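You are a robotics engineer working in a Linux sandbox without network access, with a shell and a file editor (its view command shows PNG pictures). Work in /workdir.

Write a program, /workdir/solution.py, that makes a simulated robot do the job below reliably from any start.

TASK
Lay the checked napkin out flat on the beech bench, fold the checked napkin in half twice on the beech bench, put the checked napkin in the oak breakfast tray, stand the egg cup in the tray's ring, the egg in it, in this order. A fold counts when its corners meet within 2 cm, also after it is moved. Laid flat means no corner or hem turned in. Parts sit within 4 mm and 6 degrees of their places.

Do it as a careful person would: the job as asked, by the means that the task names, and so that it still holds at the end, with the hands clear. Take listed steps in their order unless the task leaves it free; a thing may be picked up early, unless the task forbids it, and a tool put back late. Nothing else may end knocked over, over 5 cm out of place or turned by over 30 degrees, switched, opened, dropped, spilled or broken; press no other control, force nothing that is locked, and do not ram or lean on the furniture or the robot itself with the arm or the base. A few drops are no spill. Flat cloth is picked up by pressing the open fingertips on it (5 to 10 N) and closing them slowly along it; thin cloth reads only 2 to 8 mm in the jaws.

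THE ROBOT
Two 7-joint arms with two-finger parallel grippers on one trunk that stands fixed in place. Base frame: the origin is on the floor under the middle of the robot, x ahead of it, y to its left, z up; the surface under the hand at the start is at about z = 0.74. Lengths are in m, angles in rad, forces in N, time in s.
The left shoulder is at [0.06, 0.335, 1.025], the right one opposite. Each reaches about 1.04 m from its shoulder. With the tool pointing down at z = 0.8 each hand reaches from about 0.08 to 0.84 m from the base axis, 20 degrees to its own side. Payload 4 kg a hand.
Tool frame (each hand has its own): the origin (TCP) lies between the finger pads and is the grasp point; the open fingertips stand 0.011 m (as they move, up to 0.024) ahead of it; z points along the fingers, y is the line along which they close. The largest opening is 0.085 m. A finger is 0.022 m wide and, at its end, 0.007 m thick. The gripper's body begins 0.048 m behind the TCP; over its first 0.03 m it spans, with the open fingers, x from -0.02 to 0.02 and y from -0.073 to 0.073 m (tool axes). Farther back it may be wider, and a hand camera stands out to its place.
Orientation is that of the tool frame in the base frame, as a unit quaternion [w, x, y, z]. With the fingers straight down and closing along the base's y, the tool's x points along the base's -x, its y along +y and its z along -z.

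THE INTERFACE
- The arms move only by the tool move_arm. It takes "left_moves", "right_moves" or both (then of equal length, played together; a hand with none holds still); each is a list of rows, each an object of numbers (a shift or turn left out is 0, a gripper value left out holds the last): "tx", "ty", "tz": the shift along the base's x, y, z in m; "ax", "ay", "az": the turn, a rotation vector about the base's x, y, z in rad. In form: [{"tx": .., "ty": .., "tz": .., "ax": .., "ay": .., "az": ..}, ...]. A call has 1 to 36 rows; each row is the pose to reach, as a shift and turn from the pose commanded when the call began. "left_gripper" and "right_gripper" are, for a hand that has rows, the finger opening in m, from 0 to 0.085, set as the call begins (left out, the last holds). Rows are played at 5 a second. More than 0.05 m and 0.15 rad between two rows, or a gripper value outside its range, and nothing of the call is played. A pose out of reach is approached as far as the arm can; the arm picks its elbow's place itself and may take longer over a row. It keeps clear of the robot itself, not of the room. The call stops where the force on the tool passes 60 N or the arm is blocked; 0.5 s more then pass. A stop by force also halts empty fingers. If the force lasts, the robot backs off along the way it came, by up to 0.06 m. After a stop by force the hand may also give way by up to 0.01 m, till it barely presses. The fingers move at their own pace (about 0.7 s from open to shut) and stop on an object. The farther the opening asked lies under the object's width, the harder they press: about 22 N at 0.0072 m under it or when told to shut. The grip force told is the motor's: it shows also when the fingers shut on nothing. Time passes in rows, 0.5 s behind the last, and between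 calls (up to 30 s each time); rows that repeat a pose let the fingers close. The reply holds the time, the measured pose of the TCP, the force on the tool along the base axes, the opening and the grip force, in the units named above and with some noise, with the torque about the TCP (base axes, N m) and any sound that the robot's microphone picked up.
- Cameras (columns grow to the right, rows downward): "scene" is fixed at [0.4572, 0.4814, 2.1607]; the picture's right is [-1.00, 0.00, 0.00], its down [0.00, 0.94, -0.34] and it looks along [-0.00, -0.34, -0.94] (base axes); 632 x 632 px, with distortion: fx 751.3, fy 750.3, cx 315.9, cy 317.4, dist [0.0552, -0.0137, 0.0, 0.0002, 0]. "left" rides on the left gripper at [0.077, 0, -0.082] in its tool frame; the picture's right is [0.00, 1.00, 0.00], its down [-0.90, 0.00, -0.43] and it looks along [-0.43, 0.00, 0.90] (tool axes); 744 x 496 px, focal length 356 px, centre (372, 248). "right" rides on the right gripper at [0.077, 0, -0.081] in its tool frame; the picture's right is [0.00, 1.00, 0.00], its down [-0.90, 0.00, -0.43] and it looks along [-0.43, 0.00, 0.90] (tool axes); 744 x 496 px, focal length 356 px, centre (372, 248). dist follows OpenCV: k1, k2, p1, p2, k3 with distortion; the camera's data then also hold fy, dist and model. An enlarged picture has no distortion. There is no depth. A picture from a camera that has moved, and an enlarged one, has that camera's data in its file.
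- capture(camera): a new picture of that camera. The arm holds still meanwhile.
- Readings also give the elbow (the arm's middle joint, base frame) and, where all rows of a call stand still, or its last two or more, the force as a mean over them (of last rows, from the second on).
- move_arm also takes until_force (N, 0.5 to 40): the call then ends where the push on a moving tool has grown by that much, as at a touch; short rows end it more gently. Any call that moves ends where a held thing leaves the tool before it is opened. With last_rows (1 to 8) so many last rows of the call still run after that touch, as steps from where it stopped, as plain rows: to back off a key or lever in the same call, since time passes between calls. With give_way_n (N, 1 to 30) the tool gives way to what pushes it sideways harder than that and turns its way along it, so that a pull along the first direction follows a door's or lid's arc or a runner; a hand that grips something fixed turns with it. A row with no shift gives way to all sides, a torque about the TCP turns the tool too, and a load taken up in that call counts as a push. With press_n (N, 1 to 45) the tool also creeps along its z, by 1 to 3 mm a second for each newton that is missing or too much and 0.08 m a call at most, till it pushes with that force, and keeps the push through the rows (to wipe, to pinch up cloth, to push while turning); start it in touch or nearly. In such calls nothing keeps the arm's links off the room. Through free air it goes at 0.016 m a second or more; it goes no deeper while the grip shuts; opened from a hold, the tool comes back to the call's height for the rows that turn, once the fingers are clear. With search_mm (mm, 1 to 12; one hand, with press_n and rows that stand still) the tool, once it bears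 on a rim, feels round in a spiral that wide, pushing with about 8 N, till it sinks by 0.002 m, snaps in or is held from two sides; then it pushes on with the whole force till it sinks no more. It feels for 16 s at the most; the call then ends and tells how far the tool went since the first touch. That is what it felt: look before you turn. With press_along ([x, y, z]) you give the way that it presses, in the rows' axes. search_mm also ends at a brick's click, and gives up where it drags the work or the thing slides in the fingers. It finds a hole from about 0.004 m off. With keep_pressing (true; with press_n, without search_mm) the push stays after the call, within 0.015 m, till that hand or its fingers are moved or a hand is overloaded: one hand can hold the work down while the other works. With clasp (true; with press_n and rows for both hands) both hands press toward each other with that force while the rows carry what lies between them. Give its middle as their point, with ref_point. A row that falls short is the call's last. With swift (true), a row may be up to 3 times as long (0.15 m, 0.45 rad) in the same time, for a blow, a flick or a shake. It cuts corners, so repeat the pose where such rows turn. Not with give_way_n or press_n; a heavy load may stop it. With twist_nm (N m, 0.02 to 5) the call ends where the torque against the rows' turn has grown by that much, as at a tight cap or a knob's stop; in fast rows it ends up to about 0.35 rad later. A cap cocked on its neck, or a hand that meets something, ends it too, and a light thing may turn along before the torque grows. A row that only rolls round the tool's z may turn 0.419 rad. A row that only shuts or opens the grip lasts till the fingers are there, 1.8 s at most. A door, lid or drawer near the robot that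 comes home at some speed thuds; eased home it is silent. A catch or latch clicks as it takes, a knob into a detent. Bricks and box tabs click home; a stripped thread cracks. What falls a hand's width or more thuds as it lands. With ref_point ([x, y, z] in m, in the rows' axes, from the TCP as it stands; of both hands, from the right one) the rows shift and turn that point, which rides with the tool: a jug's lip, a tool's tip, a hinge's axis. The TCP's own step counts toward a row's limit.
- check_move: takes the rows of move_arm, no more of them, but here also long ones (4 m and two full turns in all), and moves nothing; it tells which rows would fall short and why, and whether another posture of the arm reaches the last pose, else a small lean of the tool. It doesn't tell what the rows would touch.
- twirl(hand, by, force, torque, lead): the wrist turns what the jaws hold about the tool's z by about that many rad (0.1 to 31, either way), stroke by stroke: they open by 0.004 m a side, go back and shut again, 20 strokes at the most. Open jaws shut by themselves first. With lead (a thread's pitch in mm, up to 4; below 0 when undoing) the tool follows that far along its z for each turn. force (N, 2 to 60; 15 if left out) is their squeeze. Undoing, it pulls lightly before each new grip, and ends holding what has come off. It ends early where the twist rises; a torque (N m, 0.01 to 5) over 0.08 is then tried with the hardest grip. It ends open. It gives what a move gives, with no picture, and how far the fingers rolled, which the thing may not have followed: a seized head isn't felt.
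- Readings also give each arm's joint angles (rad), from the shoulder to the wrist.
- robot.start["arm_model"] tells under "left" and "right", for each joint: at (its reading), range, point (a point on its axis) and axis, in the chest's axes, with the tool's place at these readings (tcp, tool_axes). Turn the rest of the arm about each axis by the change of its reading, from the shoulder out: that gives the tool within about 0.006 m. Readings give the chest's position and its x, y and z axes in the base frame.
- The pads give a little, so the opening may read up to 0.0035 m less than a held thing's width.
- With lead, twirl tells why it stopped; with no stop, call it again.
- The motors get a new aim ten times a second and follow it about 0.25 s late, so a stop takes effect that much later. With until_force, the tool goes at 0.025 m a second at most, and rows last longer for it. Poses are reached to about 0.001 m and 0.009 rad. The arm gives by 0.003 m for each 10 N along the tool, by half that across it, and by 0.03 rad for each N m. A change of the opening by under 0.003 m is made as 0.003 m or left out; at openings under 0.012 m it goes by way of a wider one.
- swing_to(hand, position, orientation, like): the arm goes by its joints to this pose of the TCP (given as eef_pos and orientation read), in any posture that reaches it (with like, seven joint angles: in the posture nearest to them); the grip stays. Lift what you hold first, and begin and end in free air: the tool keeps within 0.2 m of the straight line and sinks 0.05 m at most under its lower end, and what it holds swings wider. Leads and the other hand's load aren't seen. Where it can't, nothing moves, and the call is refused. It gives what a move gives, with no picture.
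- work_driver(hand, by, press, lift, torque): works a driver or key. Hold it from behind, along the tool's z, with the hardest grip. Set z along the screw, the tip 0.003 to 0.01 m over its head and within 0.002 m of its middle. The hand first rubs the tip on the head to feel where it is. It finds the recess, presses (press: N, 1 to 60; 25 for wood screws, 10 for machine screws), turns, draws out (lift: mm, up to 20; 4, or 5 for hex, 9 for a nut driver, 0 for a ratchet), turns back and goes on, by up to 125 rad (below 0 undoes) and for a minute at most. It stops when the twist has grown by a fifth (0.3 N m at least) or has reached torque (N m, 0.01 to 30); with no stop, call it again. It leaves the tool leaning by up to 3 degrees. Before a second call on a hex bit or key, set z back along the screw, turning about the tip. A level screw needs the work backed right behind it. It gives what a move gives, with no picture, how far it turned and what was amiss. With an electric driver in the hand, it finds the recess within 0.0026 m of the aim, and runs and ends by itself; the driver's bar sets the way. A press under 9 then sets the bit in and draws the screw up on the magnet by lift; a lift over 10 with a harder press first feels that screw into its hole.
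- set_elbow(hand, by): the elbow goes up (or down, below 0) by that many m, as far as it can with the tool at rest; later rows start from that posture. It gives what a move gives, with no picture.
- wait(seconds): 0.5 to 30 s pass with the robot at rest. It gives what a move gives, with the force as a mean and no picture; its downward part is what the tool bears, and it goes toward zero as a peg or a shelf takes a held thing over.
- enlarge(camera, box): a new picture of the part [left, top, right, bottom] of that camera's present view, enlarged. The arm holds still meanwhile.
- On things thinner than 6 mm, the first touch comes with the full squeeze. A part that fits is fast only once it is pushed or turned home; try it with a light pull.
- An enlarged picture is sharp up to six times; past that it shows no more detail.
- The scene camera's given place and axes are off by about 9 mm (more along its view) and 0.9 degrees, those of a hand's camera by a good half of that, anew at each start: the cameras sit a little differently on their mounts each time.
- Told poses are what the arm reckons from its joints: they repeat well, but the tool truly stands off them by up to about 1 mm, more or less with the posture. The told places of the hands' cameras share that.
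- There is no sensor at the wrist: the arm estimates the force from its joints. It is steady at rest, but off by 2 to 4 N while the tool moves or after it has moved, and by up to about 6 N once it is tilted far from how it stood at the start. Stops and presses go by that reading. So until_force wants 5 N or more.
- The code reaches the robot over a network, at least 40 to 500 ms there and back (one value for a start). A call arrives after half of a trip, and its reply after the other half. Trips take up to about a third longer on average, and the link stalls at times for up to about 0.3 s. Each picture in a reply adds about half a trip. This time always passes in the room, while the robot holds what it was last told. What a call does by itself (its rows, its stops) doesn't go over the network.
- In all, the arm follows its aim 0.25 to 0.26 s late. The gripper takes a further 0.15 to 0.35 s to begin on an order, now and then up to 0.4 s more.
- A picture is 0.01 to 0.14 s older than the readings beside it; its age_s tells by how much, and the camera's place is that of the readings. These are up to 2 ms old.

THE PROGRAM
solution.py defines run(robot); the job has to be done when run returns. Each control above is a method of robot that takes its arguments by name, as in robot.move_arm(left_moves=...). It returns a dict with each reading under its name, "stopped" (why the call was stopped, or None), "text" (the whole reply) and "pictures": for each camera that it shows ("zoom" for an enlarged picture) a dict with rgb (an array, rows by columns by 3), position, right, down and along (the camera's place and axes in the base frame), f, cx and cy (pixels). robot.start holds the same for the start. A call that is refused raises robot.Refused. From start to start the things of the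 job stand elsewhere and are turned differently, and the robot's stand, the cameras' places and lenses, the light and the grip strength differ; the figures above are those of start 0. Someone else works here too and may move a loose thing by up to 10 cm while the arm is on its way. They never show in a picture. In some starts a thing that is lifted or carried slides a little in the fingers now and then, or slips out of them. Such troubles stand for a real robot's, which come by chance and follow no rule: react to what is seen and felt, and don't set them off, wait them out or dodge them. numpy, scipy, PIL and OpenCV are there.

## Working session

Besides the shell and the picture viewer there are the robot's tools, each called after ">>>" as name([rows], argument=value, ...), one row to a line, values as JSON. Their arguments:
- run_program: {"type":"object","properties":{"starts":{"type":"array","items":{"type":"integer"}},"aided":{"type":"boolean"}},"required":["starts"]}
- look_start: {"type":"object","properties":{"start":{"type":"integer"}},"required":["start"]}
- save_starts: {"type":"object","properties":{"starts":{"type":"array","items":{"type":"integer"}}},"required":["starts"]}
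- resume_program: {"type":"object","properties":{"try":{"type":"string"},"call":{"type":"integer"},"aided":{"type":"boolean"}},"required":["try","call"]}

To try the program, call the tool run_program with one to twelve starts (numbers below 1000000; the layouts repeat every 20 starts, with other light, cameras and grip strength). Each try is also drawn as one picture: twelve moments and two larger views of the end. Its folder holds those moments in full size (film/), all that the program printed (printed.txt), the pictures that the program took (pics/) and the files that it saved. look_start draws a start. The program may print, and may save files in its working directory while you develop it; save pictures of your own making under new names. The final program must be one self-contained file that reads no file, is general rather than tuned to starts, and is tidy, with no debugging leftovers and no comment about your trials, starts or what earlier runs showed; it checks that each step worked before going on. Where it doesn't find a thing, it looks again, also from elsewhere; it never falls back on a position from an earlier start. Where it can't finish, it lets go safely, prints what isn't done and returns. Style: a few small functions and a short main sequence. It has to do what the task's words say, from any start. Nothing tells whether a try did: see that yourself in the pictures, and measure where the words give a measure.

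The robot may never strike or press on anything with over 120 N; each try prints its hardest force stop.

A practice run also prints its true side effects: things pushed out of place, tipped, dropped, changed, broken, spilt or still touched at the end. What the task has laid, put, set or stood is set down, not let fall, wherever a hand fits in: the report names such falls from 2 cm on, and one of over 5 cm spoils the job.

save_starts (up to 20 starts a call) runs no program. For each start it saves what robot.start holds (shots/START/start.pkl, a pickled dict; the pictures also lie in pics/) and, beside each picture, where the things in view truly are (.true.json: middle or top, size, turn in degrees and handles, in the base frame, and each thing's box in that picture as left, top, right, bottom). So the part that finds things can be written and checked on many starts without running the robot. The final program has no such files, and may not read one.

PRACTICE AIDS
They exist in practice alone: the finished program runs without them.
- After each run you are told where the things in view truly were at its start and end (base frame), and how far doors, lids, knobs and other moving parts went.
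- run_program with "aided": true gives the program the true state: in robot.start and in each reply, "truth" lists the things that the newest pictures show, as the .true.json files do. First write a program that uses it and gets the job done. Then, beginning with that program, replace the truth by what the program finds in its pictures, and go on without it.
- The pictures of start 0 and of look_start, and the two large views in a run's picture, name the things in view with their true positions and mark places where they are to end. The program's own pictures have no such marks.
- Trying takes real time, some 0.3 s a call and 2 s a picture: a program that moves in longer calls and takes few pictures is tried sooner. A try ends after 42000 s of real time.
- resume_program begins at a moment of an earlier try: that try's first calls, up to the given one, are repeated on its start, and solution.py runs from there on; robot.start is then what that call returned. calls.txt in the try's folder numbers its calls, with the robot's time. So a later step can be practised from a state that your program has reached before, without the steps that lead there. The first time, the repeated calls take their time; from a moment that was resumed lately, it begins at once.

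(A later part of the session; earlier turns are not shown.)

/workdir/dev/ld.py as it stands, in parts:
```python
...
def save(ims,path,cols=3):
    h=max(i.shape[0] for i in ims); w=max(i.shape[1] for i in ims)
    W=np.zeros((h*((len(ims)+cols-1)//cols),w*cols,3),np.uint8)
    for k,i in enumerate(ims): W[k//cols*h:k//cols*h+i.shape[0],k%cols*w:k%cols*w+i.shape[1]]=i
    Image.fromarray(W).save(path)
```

```bash
cd /workdir; cat dev/p3_napkin.py; cat dev/log.py dev/x42.py
```

```text
# ---------------------------------------------------------------- the bench

def locate(arms, name, size, step, guess, hand, height=0.44):
    """Find the tray or the board, looking from other places where the first picture doesn't show it well."""
    seen = Frame(np.array(guess), 0.0, 0.0)
    for shift in ((0, 0), None, (0, 0.2), (0, -0.2), (0.2, 0), (0, 0.45), (0, -0.45)):
        xy = seen.xy if shift is None else np.add(guess, shift)
        seen = find_rectangle(arms.look_at(xy, height, hand), size, xy, 0.42, step)
        if seen.match > 0.6:
            return seen
    raise Trouble(f'the {name} is not in sight')


class Site:
    """The tray, the board, and the free place between them where the napkin is spread."""

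    def __init__(self, arms):
        self.tray = locate(arms, 'tray', TRAY, 0.07, (0.45, 0.36), 'left')
        self.board = locate(arms, 'egg board', BOARD, -0.05, (0.42, -0.26), 'right')
        tray, board = rectangle(TRAY, self.tray), rectangle(BOARD, self.board)
        self.y = (tray[:, 1].min() - RIM + board[:, 1].max()) / 2
        self.near = max(0.32, tray[:, 0].min() - 0.01)
        self.middle = np.array([self.near + NAPKIN / 2, self.y])
        self.past_board = board[:, 0].max()

    def room(self, xy):
        """The least distance from a point to the tray and the board."""
        return -max(depth_in(TRAY + 2 * RIM, self.tray, xy), depth_in(BOARD, self.board, xy))

    def find_tray(self, arms):
        """Find the tray anew; a look from close above its right rim tells that rim's place to a millimetre."""
        self.tray = locate(arms, 'tray', TRAY, 0.07, self.tray.xy, 'left', 0.32)
        rim, across = self.in_tray(PLACE, -(TRAY[1] + RIM) / 2), left_of(unit(self.tray.turn))
        arms.travel({'left': pose(rim - (0.05, 0), 0.08)})
        self.tray = self.tray._replace(xy=self.tray.xy + rim_offset(arms.look('left'), rim, across) * across)

    def in_tray(self, x, y):
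        """A point given from the tray's middle, along the tray's own axes."""
        return self.tray.xy + x * unit(self.tray.turn) + y * left_of(unit(self.tray.turn))


# ---------------------------------------------------------------- handling cloth

# Ways of laying down what two hands hold: distance still to go, height, and lean of the fingers along the way.
TRIANGLE = [(0.34, 0.356, 0), (0.32, 0.296, 0), (0.05, 0.036, 0), (0, 0.012, 0)]
CURTAIN = np.array([(0.43, 0.39, -0.75), (0.425, 0.36, -0.75), (0.35, 0.315, -0.6), (0.09, 0.065, -0.1), (0.02, 0.02, 0)])
HALVES = np.array([(0.27, 0.215, 0), (0.27, 0.176, 0), (0.18, 0.141, -0.1), (0.085, 0.086, -0.2), (0.005, 0.016, -0.4), (0, 0.006, -0.4)])


def survey(arms, site, guess, height=0.46, level=0.002):
    """The whole napkin, in one picture if it can be had."""
    cloth = None
    for xy in (guess, None, site.middle, site.middle + (0.15, -0.35), site.tray.xy):
        if xy is None and cloth is None:
            continue
        pic = arms.look_at(cloth.centre if xy is None else xy, height)
        wide = see_napkin(pic, site.middle, 0.7, 0.002)
        cloth = wide and see_napkin(pic, wide.centre, 0.36, height=level)
        if cloth and (cloth.whole or xy is None):
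            return cloth
        height = 0.48
    if cloth is None:
        raise Trouble('the napkin is not in sight')
    return cloth


def spot(hand, xy, heading, period=2 * np.pi):
    """A pose just over the cloth, with both fingertips equally high."""
    heading = easy(hand, xy, heading, period)
    return leaned(hand, pose(xy, 0.004, heading), unit(heading))


def with_room(site, xy, inward, room):
    """The point, moved inward by up to 3 cm where it would have less room than this."""
    return next((q for q in xy + np.arange(0, 0.031, 0.003)[:, None] * inward if site.room(q) > room), xy)


def can_pinch(site, hand, p):
    tips = p[:2] + np.outer([-0.027, 0.027], left_of(unit(p[3])))
    return reaches(hand, p) and norm(p[4:]) < 0.5 and min(map(site.room, tips)) > 0.018


def near_view(arms, hand, xy, height=0.002):
    view = see_napkin(arms.look(hand), xy, 0.13, height=height)
    if view is None:
        raise Trouble('the napkin is not where it was')
    return view


def close_look(arms, spots):
    """Bring the open hands over their spots; gives the napkin as each of them sees it from there."""
    arms.travel({h: raised(spots[h], 0.11) if h in spots else parked(h) for h in HANDS})
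    return {h: near_view(arms, h, p[:2]) for h, p in spots.items()}


def shut(arms, hands, opening, toward=None):
    """Shut the jaws slowly while they press on the cloth.

    With `toward` (a direction for each hand), the finger on that side stays where it is and the other comes to it.
    """
    arms.still(hands, 4, press_n=9)
    for share in (2 / 3, 1 / 3, 0):
        arms.play({h: [moved(arms.aim[h], s * opening * toward[h]) for s in (1 / 12, 1 / 6)] if toward else [arms.aim[h]] for h in hands},
                  share * opening, press_n=9)


def pinch(arms, spots, opening, rise=0.03, toward=None):
    """Gather the cloth between the fingertips and lift it a little."""
    arms.travel({h: raised(p, 0.03) for h, p in spots.items()}, opening)
    arms.go(spots)
    shut(arms, spots, opening, toward)
    arms.lift(spots, rise, 0.0, 0.015)
    if not all(map(arms.holds, spots)):
        raise Trouble('a pinch took no cloth')


def unpinch(arms, opening, shifts):
    """Open the jaws while they press and while each hand makes its shift, which draws the gathered cloth flat again."""
    arms.still(HANDS, 4, press_n=6)
    for share in (1 / 2, 1):
        arms.play({h: [moved(arms.aim[h], s * shifts[h]) for s in (0, 1 / 6, 1 / 3, 1 / 2)] for h in HANDS}, share * opening, press_n=6)
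    arms.lift(HANDS, 0.05)


def drape(arms, end, way, path, slack=0.0, ledge=0.0):
    """Lift what both hands hold, turn it across `way`, and lay it down so that the held edge comes to `end`."""
    start = dict(arms.aim)
    line, middle = start['left'][:2] - start['right'][:2], (start['left'][:2] + start['right'][:2]) / 2
    turn = wrap(wrap(bearing(way), 0, np.pi) + np.pi / 2 - bearing(line))
    top, (_, peak, tilt) = end - path[0][0] * way, path[0]
    rising = [(0.1, 0.37), (0.4, 0.66), (0.7, 0.85)] if slack else [(0, 0.3), (0, 0.9), (0.1, 1)]
    steps = [(middle + s * (top - middle), up * peak, s * tilt, s) for s, up in rising]
    steps += [(end - ahead * way, height, lean, 1) for ahead, height, lean in path]

    def poses(hand):
        for xy, height, lean, share in steps:
            turned = min(1, 0.15 + 1.6 * share) * turn
            across = unit(bearing(line) + turned)
            half = (norm(line) - share * slack) / 2
            yield pose(xy + SIDE[hand] * half * across, height + ledge * (hand == 'left'), start[hand][3] + turned, lean * way)
    arms.go({h: list(poses(h))[:4] for h in HANDS}, step=0.04, rest=3)
    if not all(map(arms.holds, HANDS)):
        raise Trouble('the napkin slipped')
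    arms.go({h: list(poses(h))[4:] for h in HANDS}, step=0.03)


def release(arms, hands):
    arms.still(hands, 1, 0.04)
    arms.lift(hands, 0.05)


def set_down(arms, site):
    """Let go of the napkin; a hand that holds it aloft first trails it down on the free place."""
    aloft = [h for h in HANDS if arms.holds(h) and arms.aim[h][2] > BENCH + 0.07][-1:]
    arms.park([h for h in HANDS if h not in aloft])
    for hand in aloft:
        with suppress(Trouble):
            arms.go({hand: [raised(arms.aim[hand], max(0, BENCH + 0.33 - arms.aim[hand][2])),
                            pose(site.middle + (0.14, 0), 0.33, 0, (0.4, 0)), pose(site.middle - (0.14, 0), 0.02)]})
    arms.park(aloft)


# ---------------------------------------------------------------- spreading the napkin

def corner_spot(tip):
    inward = along(tip.back + tip.ahead)
    return spot('right', tip.xy + 0.037 * inward, bearing(inward), np.pi), bearing(-inward)


def draw_out(arms, site, heading):
    """Shake the napkin as it hangs from the right hand, and draw it out on the bench; gives a view of its tail."""
    x, y = site.past_board + 0.145, min(site.y + 0.115, 0.1)
    arms.go({'left': [parked('left')] * 2, 'right': [raised(arms.aim['right'], 0.13), pose((x, y), 0.5, heading, (0.4, 0.45))]}, rest=2)
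    arms.play({'right': [raised(arms.aim['right'], by) for by in [-0.11, 0] * 3 + [0] * 6]}, swift=True)
    arms.go({'right': [pose((x, y - 0.06), 0.43, heading, (0.3, 0.35)), pose((x + 0.02, y - 0.5), 0.06, heading)]}, step=0.04)
    tail = (x - 0.03, y - 0.08)
    arms.travel({'left': above(tail, 0.32)})
    view = see_napkin(arms.look('left'), tail, 0.25)
    if view is None or not arms.holds('right'):
        raise Trouble('the napkin slipped')
    return view


def open_out(arms, site, tip):
    """Hang the napkin by a corner, draw it out, take it by the far hem near its tail too, and lay it out as a triangle."""
    p, outward = corner_spot(tip)
    arms.travel({'left': parked('left'), 'right': raised(p, 0.11)})
    pinch(arms, {'right': p}, 0.045)
    heading = min((-np.pi / 2, np.pi / 2), key=lambda a: abs(wrap(a + np.pi / 2 - p[3] + outward)))
    for face in (1, -1, 1):
        view = draw_out(arms, site, face * heading)
        tail, hem = view.tail(arms.aim['right'][:2])
        if hem >= 70:
            break
    i = tail - (min(105, hem) if hem >= 70 else 105)
    edge = view.piece(i - 20, i + 21)
    way = along(edge[-1] - edge[0])
    pinch(arms, {'left': spot('left', edge.mean(0) + 0.003 * left_of(way), bearing(way), np.pi)}, 0.05)
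    drape(arms, np.array([site.near + 0.355, site.y - 0.115]), unit(0), TRIANGLE, slack=0.005)
    release(arms, HANDS)


def fetch(arms, site, cloth):
    """Draw the napkin by its body to the free place, where its corners can be had."""
    inside = cloth.top.xy(np.argwhere(shrink(cloth.mask, 15))[::200])
    options = [(h, spot(h, xy, 0, np.pi)) for h in HANDS for xy in inside]
    options = [(h, p) for h, p in options if can_pinch(site, h, p) or reaches(h, p) and depth_in(TRAY, site.tray, p[:2]) > 0.06]
    if not options:
        raise Trouble('the napkin is out of reach')
    hand, p = max(options, key=lambda o: site.room(o[1][:2]) - 2 * norm(o[1][:2] - cloth.centre) - norm(o[1][4:]))
    arms.travel({h: raised(p, 0.11) if h == hand else parked(h) for h in HANDS})
    arms.go({hand: raised(p, 0.04)}, 0.06)
    arms.go({hand: p}, until_force=8)
    pinch(arms, {hand: arms.aim[hand]}, 0.06)
    arms.lift([hand], 0.25, step=0.045)
    set_down(arms, site)


Hold = namedtuple('Hold', 'spots inward way shift length merit')
PATIENCE = 2400                 # time after which no more is done to spread the napkin
LEAST_HEM = (0.34, 0.335, 0.32, 0.29)    # hem worth taking, after so many hangings by a corner
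INSET = 0.016                   # from an edge to the middle of a finger that pinches it
NIP = 0.04                      # opening of the jaws for the pinch at a hem's end
TUCK = 0.02                     # how far the hands come in as they touch down, so that the corners trail outward


def elbow_room(spots):
    """The least distance, seen from above, by which one arm passes the other hand."""
    arms = {h: p[:2] - shoulder(h)[:2] for h, p in spots.items()}
    return min(-SIDE[h] * (spots[other][:2] - spots[h][:2]) @ left_of(along(arms[h])) for h, other in (HANDS, HANDS[::-1])
               if norm(arms[h]) >= norm(arms[other]))


def hem_holds(site, cloth):
    """The ways in which both hands can take a hem near its ends, the jaws shutting along it."""
    for hem in cloth.hems():
        length = norm(hem.ends[1] - hem.ends[0])
        places = [(with_room(site, xy + 0.007 * sense * way + INSET * left_of(way), sense * way, 0.02) + 0.027 * sense * way, sense * way)
                  for xy, way, sense in zip(hem.ends, hem.ways, (hem.sense, -hem.sense))]
        for side in (1, -1):
            ends = dict(zip(HANDS, places[::side]))
            line = ends['left'][0] - ends['right'][0]
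            spots = {h: spot(h, xy, wrap(bearing(left_of(inward)), bearing(line) - np.pi / 2, np.pi)) for h, (xy, inward) in ends.items()}
            if elbow_room(spots) > 0.13 and all(can_pinch(site, h, p) for h, p in spots.items()):
                full, clean = bool(hem.mate) and length > 0.36, hem.tip.match + (0.9 * hem.mate.match if hem.mate else 0)
                yield Hold(spots, {h: inward for h, (_, inward) in ends.items()}, -side * hem.sense, side * max(0, NAPKIN - length) / 2,
                           length, clean + 2 * full + 10 * min(length, 0.36) + 2 * elbow_room(spots))


def hang_flat(arms, site, hold):
    """Lift the napkin by a hem and lay it down like a curtain, the same face up."""
    pinch(arms, hold.spots, NIP, toward=hold.inward)
    way = np.array([hold.way, 0])
    drape(arms, site.middle + (NAPKIN / 2 - 0.03) * way + (0, hold.shift), way, CURTAIN * [1, 1, hold.way < 0], slack=0.002)
    outward = {h: SIDE[h] * left_of(unit(wrap(arms.aim[h][3], 0, np.pi))) for h in HANDS}
    arms.go({h: [pose(p[:2] + 0.03 * way - share * TUCK * outward[h], height, p[3]) for share, height in ((0, 0.017), (0.6, 0.007), (1, 0.003))]
             for h, p in arms.aim.items()}, step=0.015)
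    unpinch(arms, NIP, {h: (NIP / 2 + TUCK + 0.006 + min(abs(hold.shift), 0.012)) * outward[h] + 0.008 * way for h in HANDS})


def smoothing_strokes(site, cloth):
    """For a napkin that lies nearly flat: strokes that bring its two worst corners to where they belong.

    Each first goes inward, which rolls out a hem that is turned under, and then outward, which draws the cloth flat.
    """
    tips = cloth.four_tips()
    if not tips or cloth.area < 0.85 * NAPKIN ** 2:
        return None
    a, b, c, d = max((tips, tips[2:] + tips[:2]), key=lambda t: t[2].match + t[3].match + 20 * norm(t[2].xy - t[3].xy))
    if min(c.match, d.match) < 0.55 or norm(c.xy - d.xy) < 0.965 * NAPKIN:
        return None
    way = along(d.xy - c.xy)
    strokes = {}
    for hand, (tip, mate, sideways) in zip(HANDS, sorted([(a, d, -way), (b, c, way)], key=lambda t: -t[0].xy[1])):
        inward = np.array([sideways, -left_of(way)])
        corner = mate.xy + NAPKIN * left_of(way)
        lack = inward @ (tip.xy - corner)
        start = tip.xy + (0.008, 0.008) @ inward
        turn = start + np.clip(2.4 * (lack - 0.003), 0, 0.055) @ inward
        end = corner + (0.005, 0.005) @ inward
        strokes[hand] = [spot(hand, xy, bearing(way), np.pi) for xy in (start, turn, end)]
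        if norm(lack) > 0.075 or min(site.room(start), site.room(end)) < 0.014:
            return None
    return strokes


def smooth(arms, strokes):
    arms.travel({h: raised(s[0], 0.03) for h, s in strokes.items()}, 0.0)
    arms.go({h: s[0] for h, s in strokes.items()})
    arms.still(strokes, 3, press_n=4)
    arms.go({h: [moved(arms.aim[h], p - s[0]) for p in (s[1], s[1], s[2])] for h, s in strokes.items()}, step=0.012, press_n=4)
    arms.lift(strokes, 0.05, 0.02)


def open_ear(arms, corner, out):
    """Brush open a corner that is turned up while the other hand holds the napkin, and rub its crease out with a twist."""
    hand, other = HANDS if out[1] > 0 else HANDS[::-1]
    start, end = (raised(spot(hand, corner - d * out, bearing(left_of(out)), np.pi), -0.001) for d in (0.08, 0))
    anchor = spot(other, corner - 0.4 * out, 0, np.pi)
    arms.travel({hand: raised(start, 0.02), other: raised(anchor, 0.02)}, 0.0)
    arms.go({hand: start, other: anchor}, step=0.01)
    arms.still([other], 4, press_n=7, keep_pressing=True)
    arms.go({hand: end}, step=0.006)
    arms.still([hand], 4, press_n=7)
    arms.go({hand: [arms.aim[hand] + [0, 0, 0, twist, 0, 0] for twist in (0.45, -0.45, 0)]}, press_n=7)
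    arms.lift(HANDS, 0.05)


def turn_over(arms, site, hold):
    """Lay the napkin down with its other face up, so that what was turned under can be got at."""
    pinch(arms, hold.spots, NIP, toward=hold.inward)
    way = np.array([-hold.way, 0])
    drape(arms, site.middle + (NAPKIN / 2 - 0.06) * way + (0, hold.shift), way, CURTAIN * [1, 1, hold.way > 0], slack=0.002)
    release(arms, HANDS)


def lies_flat(cloth):
    tips = cloth.four_tips()
    if not tips or not all(map(cloth.lies_open, tips)):
        return False
    xy = np.array([t.xy for t in tips])
    return (abs(norm(xy - np.roll(xy, 1, 0)) / NAPKIN - 1).max() < 0.03 and abs(norm(xy[0] - xy[2]) - norm(xy[1] - xy[3])) < 0.014
            and min(cloth.hem_match(a, b) for a, b in zip(tips, tips[1:] + tips[:1])) > 0.3)


def spread(arms, site, cloth, steps):
    """One more step toward a flat napkin; `steps` names those before it, and this one is added."""
    hung = [step for step in steps if step in ('corner', 'fetch', 'hem', 'turn')]
    hems, corners = (len(list(takewhile(kinds.__contains__, hung[::-1]))) for kinds in (('hem', 'turn'), ('corner',)))
    touches = list(takewhile(('smooth', 'ear', 'miss').__contains__, steps[::-1]))
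    strokes = smoothing_strokes(site, cloth)
    share, turned = cloth.area / NAPKIN ** 2, hung[-1:] == ['turn']
    ears = sorted((ear for ear in cloth.ears() if site.room(ear[0]) > 0.016 and (share > 0.93 or turned)),
                  key=lambda ear: -norm(cloth.edge - ear[0]).min())
    least = LEAST_HEM[-1 if share > 0.78 else min(corners, len(LEAST_HEM) - 1)]
    hold = max((h for h in hem_holds(site, cloth) if h.length > least), key=lambda h: h.merit, default=None)
    tips = sorted((t for t in cloth.tips if can_pinch(site, 'right', corner_spot(t)[0])),
                  key=lambda t: 6 * norm(t.xy - (site.near, site.y)) - cloth.promise(t))
    if ears and touches.count('ear') < 2 and ('smooth' in touches or not strokes):
        steps.append('ear')
        open_ear(arms, *ears[-touches.count('ear')])
    elif hung and strokes and touches.count('smooth') < 2 - bool(ears) and 'miss' not in touches:
        steps.append('smooth')
        smooth(arms, strokes)
    elif hold and hems < 9 and steps[-4:].count('miss') < 2:
        turn = hung[-3:] == ['hem'] * 3 or ears and hems > 0 and 'turn' not in hung[-2:]
        steps.append('turn' if turn else 'hem')
        (turn_over if turn else hang_flat)(arms, site, hold)
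    elif tips and steps[-6:].count('miss') < 3:
        steps.append('corner')
        open_out(arms, site, tips[(steps[-5:-1] == ['corner', 'miss'] * 2) % len(tips)])
    else:
        steps.append('fetch')
        fetch(arms, site, cloth)


def lay_flat(arms, site):
    """Spread the napkin until it is seen to lie flat; gives that view of it."""
    steps = []
    while arms.reply['time_s'] < PATIENCE:
        cloth = survey(arms, site, site.middle if steps else np.array([0.6, site.y - 0.3]))
        if steps and lies_flat(cloth):
            return cloth
        try:
            spread(arms, site, cloth, steps)
        except Trouble as trouble:
            print('spreading the napkin:', trouble)
            steps.append('miss')
            set_down(arms, site)
    raise Trouble('the napkin would not lie flat')


# ================= DEV
import time, json, pickle, traceback
class Logged:
    def __init__(s, robot, limit=400):
        s.r = robot; s.start = robot.start; s.Refused = robot.Refused; s.n = 0; s.t0 = time.time(); s.log = open('log.txt', 'w'); s.limit = limit; s.held = False
        s.truth = {t['name'] + ('' if 'centre' in t else ' top'): t for t in robot.start.get('truth') or []}; s.t = robot.start['time_s']; s.tb = s.t
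    def __getattr__(s, name):
        def call(**k):
            if s.t - s.tb > s.limit: raise SystemError('time limit')
            r = getattr(s.r, name)(**k); s.n += 1; s.t = r.get('time_s') or s.t
            extra = [l for l in r['text'].split('\n') if not l.startswith(('left_', 'right_', 'chest', 'time_s', 'left joints', 'right joints', 'stopped in', 'stops so far'))]
            fr = [f.name for f in traceback.extract_stack()[:-1] if f.filename.endswith('solution.py') and f.name not in ('play', 'run', 'wrapped')]
            args = {a: (len(v) if isinstance(v, list) and a.endswith('moves') else v) for a, v in k.items()}
            s.log.write(f"[{s.n}] {'>'.join(fr[-3:])} t={s.t} real={time.time()-s.t0:.0f} {args} {(r.get('stopped') or '')[:90]} " + ' | '.join(f"{h[0]} {r[h+'_eef_pos']} F{r[h+'_contact_force']} o{r[h+'_opening']} g{r[h+'_grip_force']} q{np.round(r[h+'_joint angles'], 1).tolist()}" for h in HANDS if h+'_eef_pos' in r) + str(extra if 'left_eef_pos' in r and extra else '') + '\n')
            if 'left_eef_pos' in r and (extra or r.get('stopped') and 'lower' not in fr): print(f'  [{s.n}]', fr[-3:], (r.get('stopped') or '')[:70], extra)
            if name == 'swing_to': print('~' + k['hand'][0], end=' ')
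            held = any(r.get(h + '_grip_force', 0) > 8 and r[h + '_opening'] > 0.03 for h in HANDS)
            for t in r.get('truth') or []:
                key = t['name'] + ('' if 'centre' in t else ' top'); old = s.truth.get(key); s.truth[key] = t
                if t['name'] == 'checked napkin': s.log.write(f"      NAPKIN {(np.array(t['own_corners'])*1000).round().astype(int).tolist()} {t['lies_open']} {t['top_z']}\n")
                elif old and 'centre' in t and norm(np.subtract(old['centre'], t['centre'])) > 0.003 and not s.held and not held: print(f'  [{s.n}] MOVED', key, old['centre'], t['centre'], t.get('tilt'))
            s.log.flush(); s.held = held if 'left_eef_pos' in r else s.held
            return r
        return call
    def nap(s, tag=''):
        t = s.truth.get('checked napkin')
        if not t: print(f'[{s.n}] t={s.t}', tag); return
        K = np.array(t['own_corners']); D = norm(K[:, None] - K)
        sides = (norm(K - np.roll(K, 1, 0)) * 1000).round().astype(int).tolist()
        print(f'[{s.n}] t={s.t}', tag, (K * 1000).round().astype(int).tolist(), 'sides', sides, f'max {D.max()*1000:.0f}', t['lies_open'], t['top_z'])

def traced(name, after=None):
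    f = globals()[name]
    def wrapped(*a, **k):
        if not after: print('  >', name)
        out = f(*a, **k)
        if after: after(out)
        return out
    globals()[name] = wrapped

def describe(c):
    tips = c.four_tips(); s = f'seen {c.area/NAPKIN**2:.2f}'
    if tips and c.area > 0.85 * NAPKIN ** 2:
        xy = np.array([t.xy for t in tips]); s += f' m{min(t.match for t in tips):.2f} {(norm(xy-np.roll(xy,-1,0))*1000).round().astype(int).tolist()} h{min(c.hem_match(a,b) for a,b in zip(tips,tips[1:]+tips[:1])):.2f}'
    t = R.truth.get('checked napkin')
    if t and t['lies_open'] > 0.85: k = K(); s += f" | {t['lies_open']} {(norm(k - np.roll(k, 1, 0)) * 1000).round().astype(int).tolist()} {t['top_z']}"
    print(f'[{R.n}] t={R.t:.0f}', s.replace(', ', ' '), end=' ')

def begin(robot, limit=400):
    global R, START
    import os
    R = Logged(robot, limit); START = int(os.getcwd().split('start')[-1]) if 'start' in os.getcwd() else 0
    traced('survey', describe)
    for n in ('fetch',): traced(n)
    return R

def slot():
    import os
    for k in range(200):
        try: os.mkdir(f'/workdir/dev/lock/{k}'); return k
        except FileExistsError: pass

SITES = {100: ((0.5, 0.321, 0.007), (0.404, -0.342, 0)), 89: ((0.455, 0.272, 0.014), (0.342, -0.404, -0.04)), 114: ((0.399, 0.371, 0), (0.302, -0.287, -0.14)), 80: ((0.506, 0.321, 0.007), (0.404, -0.341, 0))}
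def resumed(robot, tray=None, board=None, limit=400):
    begin(robot, limit)
    if tray is None and START in SITES: tray, board = SITES[START]
    r = R.wait(seconds=0.5)
    if r['left_opening'] < 0.03 or r['right_opening'] < 0.03: Arms.swing = lambda *a: None
    R.start = dict(r, pictures={h: R.capture(camera=h)['pictures'][h] for h in HANDS})
    if tray is None:
        arms = Arms(R); site = Site(arms); print('site', [tuple(np.r_[f.xy, f.turn].round(3).tolist()) for f in (site.tray, site.board)]); return arms, site
    site = Site.__new__(Site); it = iter([Frame(np.array(f[:2]), f[2], 1) for f in (tray, board)])
    globals()['locate'], keep = (lambda *a: next(it)), locate
    arms = Arms(R); site.__init__(arms); globals()['locate'] = keep
    return arms, site

def K():
    if "checked napkin" not in R.truth: R.truth["checked napkin"] = dict(own_corners=np.zeros((4, 3)), lies_open=0, top_z=0)
    return np.array(R.truth['checked napkin']['own_corners'])

def rel(tag, arms=None):
    k = K(); m = k.mean(0)
    if arms or norm(k[:, None] - k).max() < 0.1:
        c = np.array(R.truth['checked napkin'].get('centre', m)); d = along(c[:2] - m[:2]); a = bearing(d) + np.pi / 4
        k = (k - m) @ np.array([[*unit(a), 0], [*left_of(unit(a)), 0], [0, 0, 1]]).T + m
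    print(f'[{R.n}]', tag, mm(k - np.r_[m[:2], BENCH]), f'max {norm(k[:, None] - k).max()*1000:.0f}', 'top', mm(R.truth['checked napkin']['top_z'] - BENCH), mm(m[:2]) if not arms else '')

def mm(v): return str((np.array(v) * 1000).round().astype(int).tolist()).replace(', ', ' ').replace('] [', '|').replace('[[', '[').replace(']]', ']')

def zoom(hands=HANDS):
    for h in hands: R.enlarge(camera=h, box=[252, 190, 492, 380])


def tell(tag, arms, K0):
    print(f'[{R.n}]', tag, mm(K() - K0), [arms.opening(h) for h in HANDS])

def pairs(tag):
    k = K(); p = sorted(norm(k[:, None] - k)[np.triu_indices(4, 1)] * 1000)
    print(f'[{R.n}] t={R.t:.0f} {tag}', np.round(p[:2] if p[-1] > 200 else p[-1:]).astype(int).tolist())

def dev(robot, limit):
    begin(robot, limit); g = globals(); f = g['spread']
    def spread(arms, site, cloth, steps):
        try: f(arms, site, cloth, steps)
        finally: print('  ', steps[-1])
    g['spread'] = spread
    traced('see_strip', lambda c: pairs('FOLD1')); traced('put_in_tray', lambda c: pairs('TRAY'))
    traced('locate', lambda fr: R.t > 60 and fr.match < 0.75 and print('match', round(fr.match, 2)))

job = run

def peek(arms, xy, hand='left', a=-1.0):
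    arms.travel({hand: pose(xy - 0.05 * unit(a), 0.03, a, 0.9 * unit(a))})
    pic = arms.look(hand); u, v = project(pic, lifted(xy, BENCH + 0.003)).astype(int).tolist()
    R.enlarge(camera=hand, box=[u - 90, v - 60, u + 90, v + 60])

def ear(tag, arms=None, c=1):
    k = K(); print(f'[{R.n}]', tag, mm(k[c]), mm(np.delete(norm(k - k[c]), c)), mm(arms.aim['left'][:3]) if arms else '')
def run(robot):
    dev(robot, 750)
    try: job(R)
    except SystemError as e: print('END', e)
```

```bash
cd /workdir; ls runs | tail -13; cat runs/254_start192/printed.txt | tail -20; grep -n "NAPKIN" runs/254_start192/log.txt | tail -16; cat dev/t28.py; ls runs/254_start192/pics | tail -40
```

```text
253_start164
254_start187
254_start188
254_start189
254_start190
254_start191
254_start192
254_start193
254_start194
254_start195
254_start196
254_start198
254_start199
[6] t=13 seen 0.23    corner
[32] t=89 seen 0.67    hem
[48] t=129 seen 0.93 m0.43 [355 361 375 366] h-0.86 | 0.92 [362 353 361 374] 0.765    hem
[64] t=172 seen 0.99 m0.72 [371 375 372 374] h0.71 | 0.97 [370 373 367 372] 0.748 ~r extent [189 306] 0.99
[85] t=223 FOLD1 [4, 16]
jut 12
pred -9
lap 12
~l [102] t=265 seen 0.26 extent [188 194] 0.98
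[118] t=297 seen 0.26 extent [191 193] 0.99
[118] t=297 TRAY [25]
match 0.67
~r 312:      NAPKIN [[414, 222, 747], [413, 219, 748], [416, 216, 750], [413, 241, 750]] 0.26 0.763
314:      NAPKIN [[414, 222, 747], [413, 219, 748], [416, 216, 750], [413, 241, 750]] 0.26 0.763
316:      NAPKIN [[414, 222, 747], [413, 219, 748], [416, 216, 750], [413, 241, 750]] 0.26 0.763
318:      NAPKIN [[414, 222, 747], [413, 219, 748], [416, 216, 750], [413, 241, 750]] 0.26 0.763
320:      NAPKIN [[414, 222, 747], [413, 219, 748], [416, 216, 750], [413, 241, 750]] 0.26 0.763
322:      NAPKIN [[414, 222, 747], [413, 219, 748], [416, 216, 750], [413, 241, 750]] 0.26 0.763
324:      NAPKIN [[414, 222, 747], [413, 219, 748], [416, 216, 750], [413, 241, 750]] 0.26 0.763
326:      NAPKIN [[414, 222, 747], [413, 219, 748], [416, 216, 750], [413, 241, 750]] 0.26 0.763
328:      NAPKIN [[414, 222, 747], [413, 219, 748], [416, 216, 750], [413, 241, 750]] 0.26 0.763
330:      NAPKIN [[414, 222, 747], [413, 219, 748], [416, 216, 750], [413, 241, 750]] 0.26 0.763
332:      NAPKIN [[414, 222, 747], [413, 219, 748], [416, 216, 750], [413, 241, 750]] 0.26 0.763
334:      NAPKIN [[414, 222, 747], [413, 219, 748], [416, 216, 750], [413, 241, 750]] 0.26 0.763
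336:      NAPKIN [[414, 222, 747], [413, 219, 748], [416, 216, 750], [413, 241, 750]] 0.26 0.763
338:      NAPKIN [[414, 222, 747], [413, 219, 748], [416, 216, 750], [413, 241, 750]] 0.26 0.763
340:      NAPKIN [[414, 222, 747], [413, 219, 748], [416, 216, 750], [413, 241, 750]] 0.26 0.763
342:      NAPKIN [[414, 222, 747], [413, 219, 748], [416, 216, 750], [413, 241, 750]] 0.26 0.763
import sys,re,numpy as np
f=lambda b: np.array(eval(b.split('NAPKIN ')[1].split(']]')[0]+']]'))
for r in sys.argv[1:]:
    L=open(r+'/log.txt').read().split('\n'); P=open(r+'/printed.txt').read(); J=re.findall(r'jut (\S+)\s+pred (\S+)\s+lap (\S+)',P); k=-1; o=[]; last=''
    for i,a in enumerate(L[:-1]):
        m=re.match(r'\[(\d+)\] (\S*)',a)
        if not m or 'NAPKIN' not in L[i+1]: continue
        K=f(L[i+1]); tag=None
        if 'clamp_end>travel' in a:
            idx=np.argsort(-K[:,1]); top=idx[:2][np.argsort(-K[idx[:2],2])]; bot=idx[2:]; k+=1; o.append(f'\n{r[-12:]} {J[k] if k<len(J) else ""}')
        if 'roll_over>stroke_off>go' in a: tag='roll'
        if 'crease>stroke_off>go' in a: tag='crease'
        if 'carry>stroke_off>go' in a: tag='tray'
        if tag: o.append(f'{tag} {(K[bot,1].mean()-K[top,1]).round().astype(int).tolist()} x{(K[top,0]-K[bot,0].mean()).round().astype(int).tolist()} max{np.linalg.norm(K[:,None]-K,axis=-1).max():.0f}')
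    print(*o,end='')
115_right.json
115_right.png
121_left.json
121_left.png
128_right.json
128_right.png
130_right.json
130_right.png
134_left.json
134_left.png
136_left.json
136_left.png
150_left.json
150_left.png
152_left.json
152_left.png
154_right.json
154_right.png
156_left.json
156_left.png
158_right.json
158_right.png
162_right.json
162_right.png
165_right.json
165_right.png
171_right.json
171_right.png
178_right.json
178_right.png
181_right.json
181_right.png
185_left.json
185_left.png
189_left.json
189_left.png
194_left.json
194_left.png
202_left.json
202_left.png
```

```bash
cd /workdir; python3 - <<'EOF'
import re
L=open('runs/254_start192/log.txt').read().split('\n')
for i,a in enumerate(L[:-1]):
    m=re.match(r'\[(\d+)\] (\S*)',a)
    if m and 62<=int(m[1])<=119 and 'NAPKIN' in L[i+1]: print(m[1],m[2],L[i+1].split('NAPKIN')[1])
EOF
ls runs/254_start192/pics/*.png | head -40; cat dev/t1.py dev/sn.py
```

```text
62 unpinch>lift>go  [[714, -200, 741], [341, -210, 743], [326, 157, 741], [698, 170, 741]] 0.97 0.748
63 look_at>travel>go  [[714, -200, 741], [341, -210, 743], [326, 157, 741], [698, 170, 741]] 0.97 0.748
64 survey>look_at>look  [[714, -200, 741], [341, -210, 743], [326, 157, 741], [698, 170, 741]] 0.97 0.748
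65 look_at>travel>go  [[714, -200, 741], [341, -210, 743], [326, 157, 741], [698, 170, 741]] 0.97 0.748
66 locate>look_at>look  [[714, -200, 741], [341, -210, 743], [326, 157, 741], [698, 170, 741]] 0.97 0.748
67 look_at>unwind>swing  [[714, -200, 741], [341, -210, 743], [326, 157, 741], [698, 170, 741]] 0.97 0.748
68 find_tray>travel>go  [[714, -200, 741], [341, -210, 743], [326, 157, 741], [698, 170, 741]] 0.97 0.748
69 fold_once>find_tray>look  [[714, -200, 741], [341, -210, 743], [326, 157, 741], [698, 170, 741]] 0.97 0.748
70 close_look>travel>go  [[714, -200, 741], [341, -210, 743], [326, 157, 741], [698, 170, 741]] 0.97 0.748
71 close_look>near_view>look  [[714, -200, 741], [341, -210, 743], [326, 157, 741], [698, 170, 741]] 0.97 0.748
72 close_look>near_view>look  [[714, -200, 741], [341, -210, 743], [326, 157, 741], [698, 170, 741]] 0.97 0.748
73 pinch>travel>go  [[714, -200, 741], [341, -210, 743], [326, 157, 741], [698, 170, 741]] 0.97 0.748
74 fold_once>pinch>go  [[714, -200, 741], [341, -210, 743], [326, 157, 741], [698, 170, 741]] 0.97 0.748
75 pinch>shut>still  [[714, -200, 741], [341, -210, 743], [326, 157, 741], [698, 170, 741]] 0.97 0.748
76 fold_once>pinch>shut  [[708, -202, 741], [351, -214, 742], [334, 160, 741], [694, 170, 741]] 0.94 0.754
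77 fold_once>pinch>shut  [[702, -203, 741], [355, -213, 744], [339, 160, 741], [687, 171, 741]] 0.92 0.761
78 fold_once>pinch>shut  [[698, -204, 741], [360, -215, 744], [343, 160, 741], [683, 170, 741]] 0.9 0.765
79 pinch>lift>go  [[694, -202, 741], [360, -214, 744], [343, 159, 741], [679, 170, 741]] 0.89 0.781
80 fold_once>drape>go  [[295, -148, 782], [293, -146, 783], [302, 224, 804], [306, 217, 805]] 0.07 0.991
81 fold_once>drape>go  [[401, -154, 741], [400, -155, 745], [399, 208, 769], [401, 193, 766]] 0.49 0.781
82 fold_once>release>still  [[401, -154, 741], [400, -155, 745], [400, 208, 769], [402, 193, 766]] 0.5 0.772
83 release>lift>go  [[401, -154, 741], [400, -155, 745], [400, 208, 770], [402, 193, 766]] 0.5 0.772
84 look_at>travel>go  [[401, -154, 741], [400, -155, 745], [400, 208, 770], [402, 193, 766]] 0.5 0.772
85 see_strip>look_at>look  [[401, -154, 741], [400, -155, 745], [400, 208, 770], [402, 193, 766]] 0.5 0.772
86 fold_again>travel>go  [[401, -154, 741], [400, -155, 745], [400, 208, 770], [402, 193, 766]] 0.5 0.772
87 serve_napkin>fold_again>look  [[401, -154, 741], [400, -155, 745], [400, 208, 770], [402, 193, 766]] 0.5 0.772
88 fold_again>near_view>look  [[401, -154, 741], [400, -155, 745], [400, 208, 770], [402, 193, 766]] 0.5 0.772
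89 clamp_end>travel>go  [[401, -154, 741], [400, -155, 745], [400, 208, 770], [402, 193, 766]] 0.5 0.772
90 fold_again>clamp_end>go  [[401, -154, 741], [400, -155, 745], [400, 208, 770], [402, 193, 766]] 0.5 0.772
91 fold_again>clamp_end>go  [[401, -154, 741], [400, -155, 745], [400, 200, 779], [401, 188, 770]] 0.49 0.78
92 fold_again>roll_over>go  [[402, -156, 741], [401, -157, 744], [404, -138, 782], [405, -134, 771]] 0.25 0.782
93 roll_over>near_view>look  [[402, -156, 741], [401, -157, 744], [404, -139, 782], [405, -134, 771]] 0.25 0.782
94 fold_again>roll_over>go  [[402, -158, 741], [401, -159, 745], [405, -155, 782], [406, -150, 771]] 0.26 0.782
95 roll_over>stroke_off>still  [[402, -158, 741], [400, -161, 742], [401, -168, 744], [401, -154, 744]] 0.26 0.751
96 roll_over>stroke_off>go  [[402, -158, 741], [400, -161, 742], [401, -168, 744], [401, -154, 744]] 0.26 0.751
97 fold_again>travel>go  [[402, -158, 741], [400, -161, 742], [401, -168, 744], [401, -154, 744]] 0.26 0.751
98 fold_again>travel>go  [[402, -158, 741], [400, -161, 742], [401, -168, 744], [401, -154, 744]] 0.26 0.751
99 fold_again>near_view>look  [[402, -158, 741], [400, -161, 742], [401, -168, 744], [401, -154, 744]] 0.26 0.751
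100 look_at>travel>go  [[402, -158, 741], [400, -161, 742], [401, -168, 744], [401, -154, 744]] 0.26 0.751
101 survey>look_at>look  [[402, -158, 741], [400, -161, 742], [401, -168, 744], [401, -154, 744]] 0.26 0.751
102 look_at>unwind>swing  [[402, -158, 741], [400, -161, 742], [401, -168, 744], [401, -154, 744]] 0.26 0.751
103 look_at>travel>go  [[402, -158, 741], [400, -161, 742], [401, -168, 744], [401, -154, 744]] 0.26 0.751
104 locate>look_at>look  [[402, -158, 741], [400, -161, 742], [401, -168, 744], [401, -154, 744]] 0.26 0.751
105 close_look>travel>go  [[402, -158, 741], [400, -161, 742], [401, -168, 744], [401, -154, 744]] 0.26 0.751
106 close_look>near_view>look  [[402, -158, 741], [400, -161, 742], [401, -168, 744], [401, -154, 744]] 0.26 0.751
107 pinch>travel>go  [[402, -158, 741], [400, -161, 742], [401, -168, 744], [401, -154, 744]] 0.26 0.751
108 take_fold>pinch>go  [[402, -158, 741], [400, -161, 742], [401, -168, 744], [401, -154, 744]] 0.26 0.751
109 pinch>shut>still  [[402, -158, 741], [400, -161, 742], [401, -168, 744], [401, -154, 744]] 0.26 0.75
110 take_fold>pinch>shut  [[402, -157, 741], [400, -160, 742], [401, -165, 745], [401, -151, 744]] 0.26 0.752
111 take_fold>pinch>shut  [[402, -157, 741], [400, -160, 742], [401, -165, 744], [401, -144, 744]] 0.25 0.769
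112 take_fold>pinch>shut  [[402, -157, 741], [400, -160, 742], [401, -165, 744], [401, -140, 744]] 0.25 0.774
113 pinch>lift>go  [[402, -157, 741], [401, -160, 742], [402, -165, 743], [402, -140, 744]] 0.25 0.783
114 put_in_tray>carry>go  [[414, 221, 747], [413, 219, 748], [416, 215, 749], [413, 242, 750]] 0.25 0.778
115 carry>stroke_off>still  [[414, 222, 747], [413, 219, 748], [416, 215, 750], [413, 241, 750]] 0.26 0.769
116 carry>stroke_off>go  [[414, 222, 747], [413, 219, 748], [416, 216, 750], [413, 241, 750]] 0.26 0.763
117 look_at>travel>go  [[414, 222, 747], [413, 219, 748], [416, 216, 750], [413, 241, 750]] 0.26 0.763
118 survey>look_at>look  [[414, 222, 747], [413, 219, 748], [416, 216, 750], [413, 241, 750]] 0.26 0.763
119 look_at>travel>go  [[414, 222, 747], [413, 219, 748], [416, 216, 750], [413, 241, 750]] 0.26 0.763
runs/254_start192/pics/000_left.png
runs/254_start192/pics/000_right.png
runs/254_start192/pics/000_scene.png
runs/254_start192/pics/003_left.png
runs/254_start192/pics/005_right.png
runs/254_start192/pics/008_right.png
runs/254_start192/pics/027_left.png
runs/254_start192/pics/045_right.png
runs/254_start192/pics/066_right.png
runs/254_start192/pics/086_right.png
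runs/254_start192/pics/089_left.png
runs/254_start192/pics/092_left.png
runs/254_start192/pics/095_left.png
runs/254_start192/pics/096_right.png
runs/254_start192/pics/112_left.png
runs/254_start192/pics/114_left.png
runs/254_start192/pics/115_right.png
runs/254_start192/pics/121_left.png
runs/254_start192/pics/128_right.png
runs/254_start192/pics/130_right.png
runs/254_start192/pics/134_left.png
runs/254_start192/pics/136_left.png
runs/254_start192/pics/150_left.png
runs/254_start192/pics/152_left.png
runs/254_start192/pics/154_right.png
runs/254_start192/pics/156_left.png
runs/254_start192/pics/158_right.png
runs/254_start192/pics/162_right.png
runs/254_start192/pics/165_right.png
runs/254_start192/pics/171_right.png
runs/254_start192/pics/178_right.png
runs/254_start192/pics/181_right.png
runs/254_start192/pics/185_left.png
runs/254_start192/pics/189_left.png
runs/254_start192/pics/194_left.png
runs/254_start192/pics/202_left.png
import sys; sys.path.insert(0,'/workdir/dev')
from p1_vision import *; from ld import *
import pickle, os
def to_base_of(pic):
    A=axes(pic); ty=A[0]; tx=-0.9026*A[1]-0.4305*A[2]; tz=np.cross(tx,ty)
    T=np.array([tx,ty,tz]); o=pic['position']-np.array([0.077,0,-0.0815])@T
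    return lambda p: o+p@T
FIX={}
def fix_of(run,h):
    if (run,h) not in FIX:
        p=load(sorted(glob.glob(f'{run}/pics/*_{h}.png'))[0]); FIX[run,h]=mount_error(p,to_base_of(p))
    return FIX[run,h]
def cal(f,run=None):
    p=load(f); h='left' if 'left' in f.split('/')[-1] else 'right'; tb=to_base_of(p)
    p=remounted(p,fix_of(run or f.split('/pics')[0],h)); p['free']=past_fingers(p,tb); return p
def centre_of(p):
    c=p['position'][:2]+p['along'][:2]*(0.74-p['position'][2])/p['along'][2]
    t=Top(p,c,0.5,res=0.002); m=napkin_mask(t)
    if m is None: return c
    ij=np.argwhere(m); return t.xy((ij.min(0)+ij.max(0))/2)
def draw(c,label,size=380):
    t=c.top; im=(t.rgb*(0.45+0.55*t.seen[...,None])).astype(np.uint8); P=lambda xy: tuple(((xy-t.origin)/t.res)[::-1].round().astype(int).tolist())
    im=np.ascontiguousarray(im); cv2.polylines(im,[np.array([P(e) for e in c.edge])],True,(0,255,255),1)
    for h in c.hems(): cv2.line(im,P(h.ends[0]),P(h.ends[1]),(0,0,255),2)
    im=np.ascontiguousarray(im[::-1,::-1]); n=len(im); k=size/n; im=cv2.resize(im,(size,size),interpolation=cv2.INTER_AREA); Q=lambda xy: tuple(int(k*(n-1-v)) for v in P(xy))
    for k_ in c.tips: cv2.circle(im,Q(k_.xy),4,(0,255,0) if k_.match>0.62 else (255,0,255),1); cv2.putText(im,f'{k_.match:.2f}',Q(k_.xy),0,0.4,(255,255,255),1)
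    for h in c.hems(): cv2.putText(im,f'{norm(h.ends[0]-h.ends[1])*1000:.0f}',Q(0.6*h.ends[0]+0.4*h.ends[1]+[0,0.02]),0,0.4,(255,255,0),1)
    cv2.putText(im,label,(3,12),0,0.42,(255,255,0),1); return im
if __name__=='__main__':
    ims=[]
    for f in sys.argv[3:]:
        p=cal(f); c=see_napkin(p,centre_of(p),float(sys.argv[2]))
        if c: ims.append(draw(c,f.replace('/pics','')[5:-4]))
    save(ims,'/tmp/a.png',int(sys.argv[1]))
"""sn.py cols half batch start:n,n ..."""
import sys; sys.path.insert(0,'/workdir/dev')
from sv import *
cols,half=int(sys.argv[1]),float(sys.argv[2]); ims=[]; SZ=int(os.environ.get('SZ',300))
for a in sys.argv[4:]:
    s,ns=a.split(':'); run=f'{sys.argv[3]}_start{s}'; ns=list(map(int,ns.split(',')))
    for f,n,K in shots(run,''):
        if n not in ns and not (n+1 in ns and 0): continue
        p=cal(f); c=see_napkin(p,centre_of(p),half,height=float(os.environ.get('H',0.002)))
        if not c: continue
        im=draw(c,f"{s} [{n}] {f[-12:-4]}",SZ)
        if K is not None:
            print(s,n,(K*1000).round().astype(int).tolist())
            for j,k in enumerate(K): cv2.putText(im,str(j),tuple(int(SZ*(1-v/(2*half)))+d for v,d in zip((k[:2]-c.top.origin)[::-1],(-3,4))),0,0.4,(0,255,0),1)
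        ims.append(im)
save(ims,'/tmp/a.png',cols)
```

```bash
cd /workdir/runs/254_start192/pics; python3 - <<'EOF'
from PIL import Image
fs=['086_right','112_left','114_left','128_right','130_right','150_left']
im=Image.new('RGB',(744*2,496*3))
for i,f in enumerate(fs): im.paste(Image.open(f+'.png'),(744*(i%2),496*(i//2)))
im.save('/tmp/a.png')
EOF
```

```text
(no output)
```

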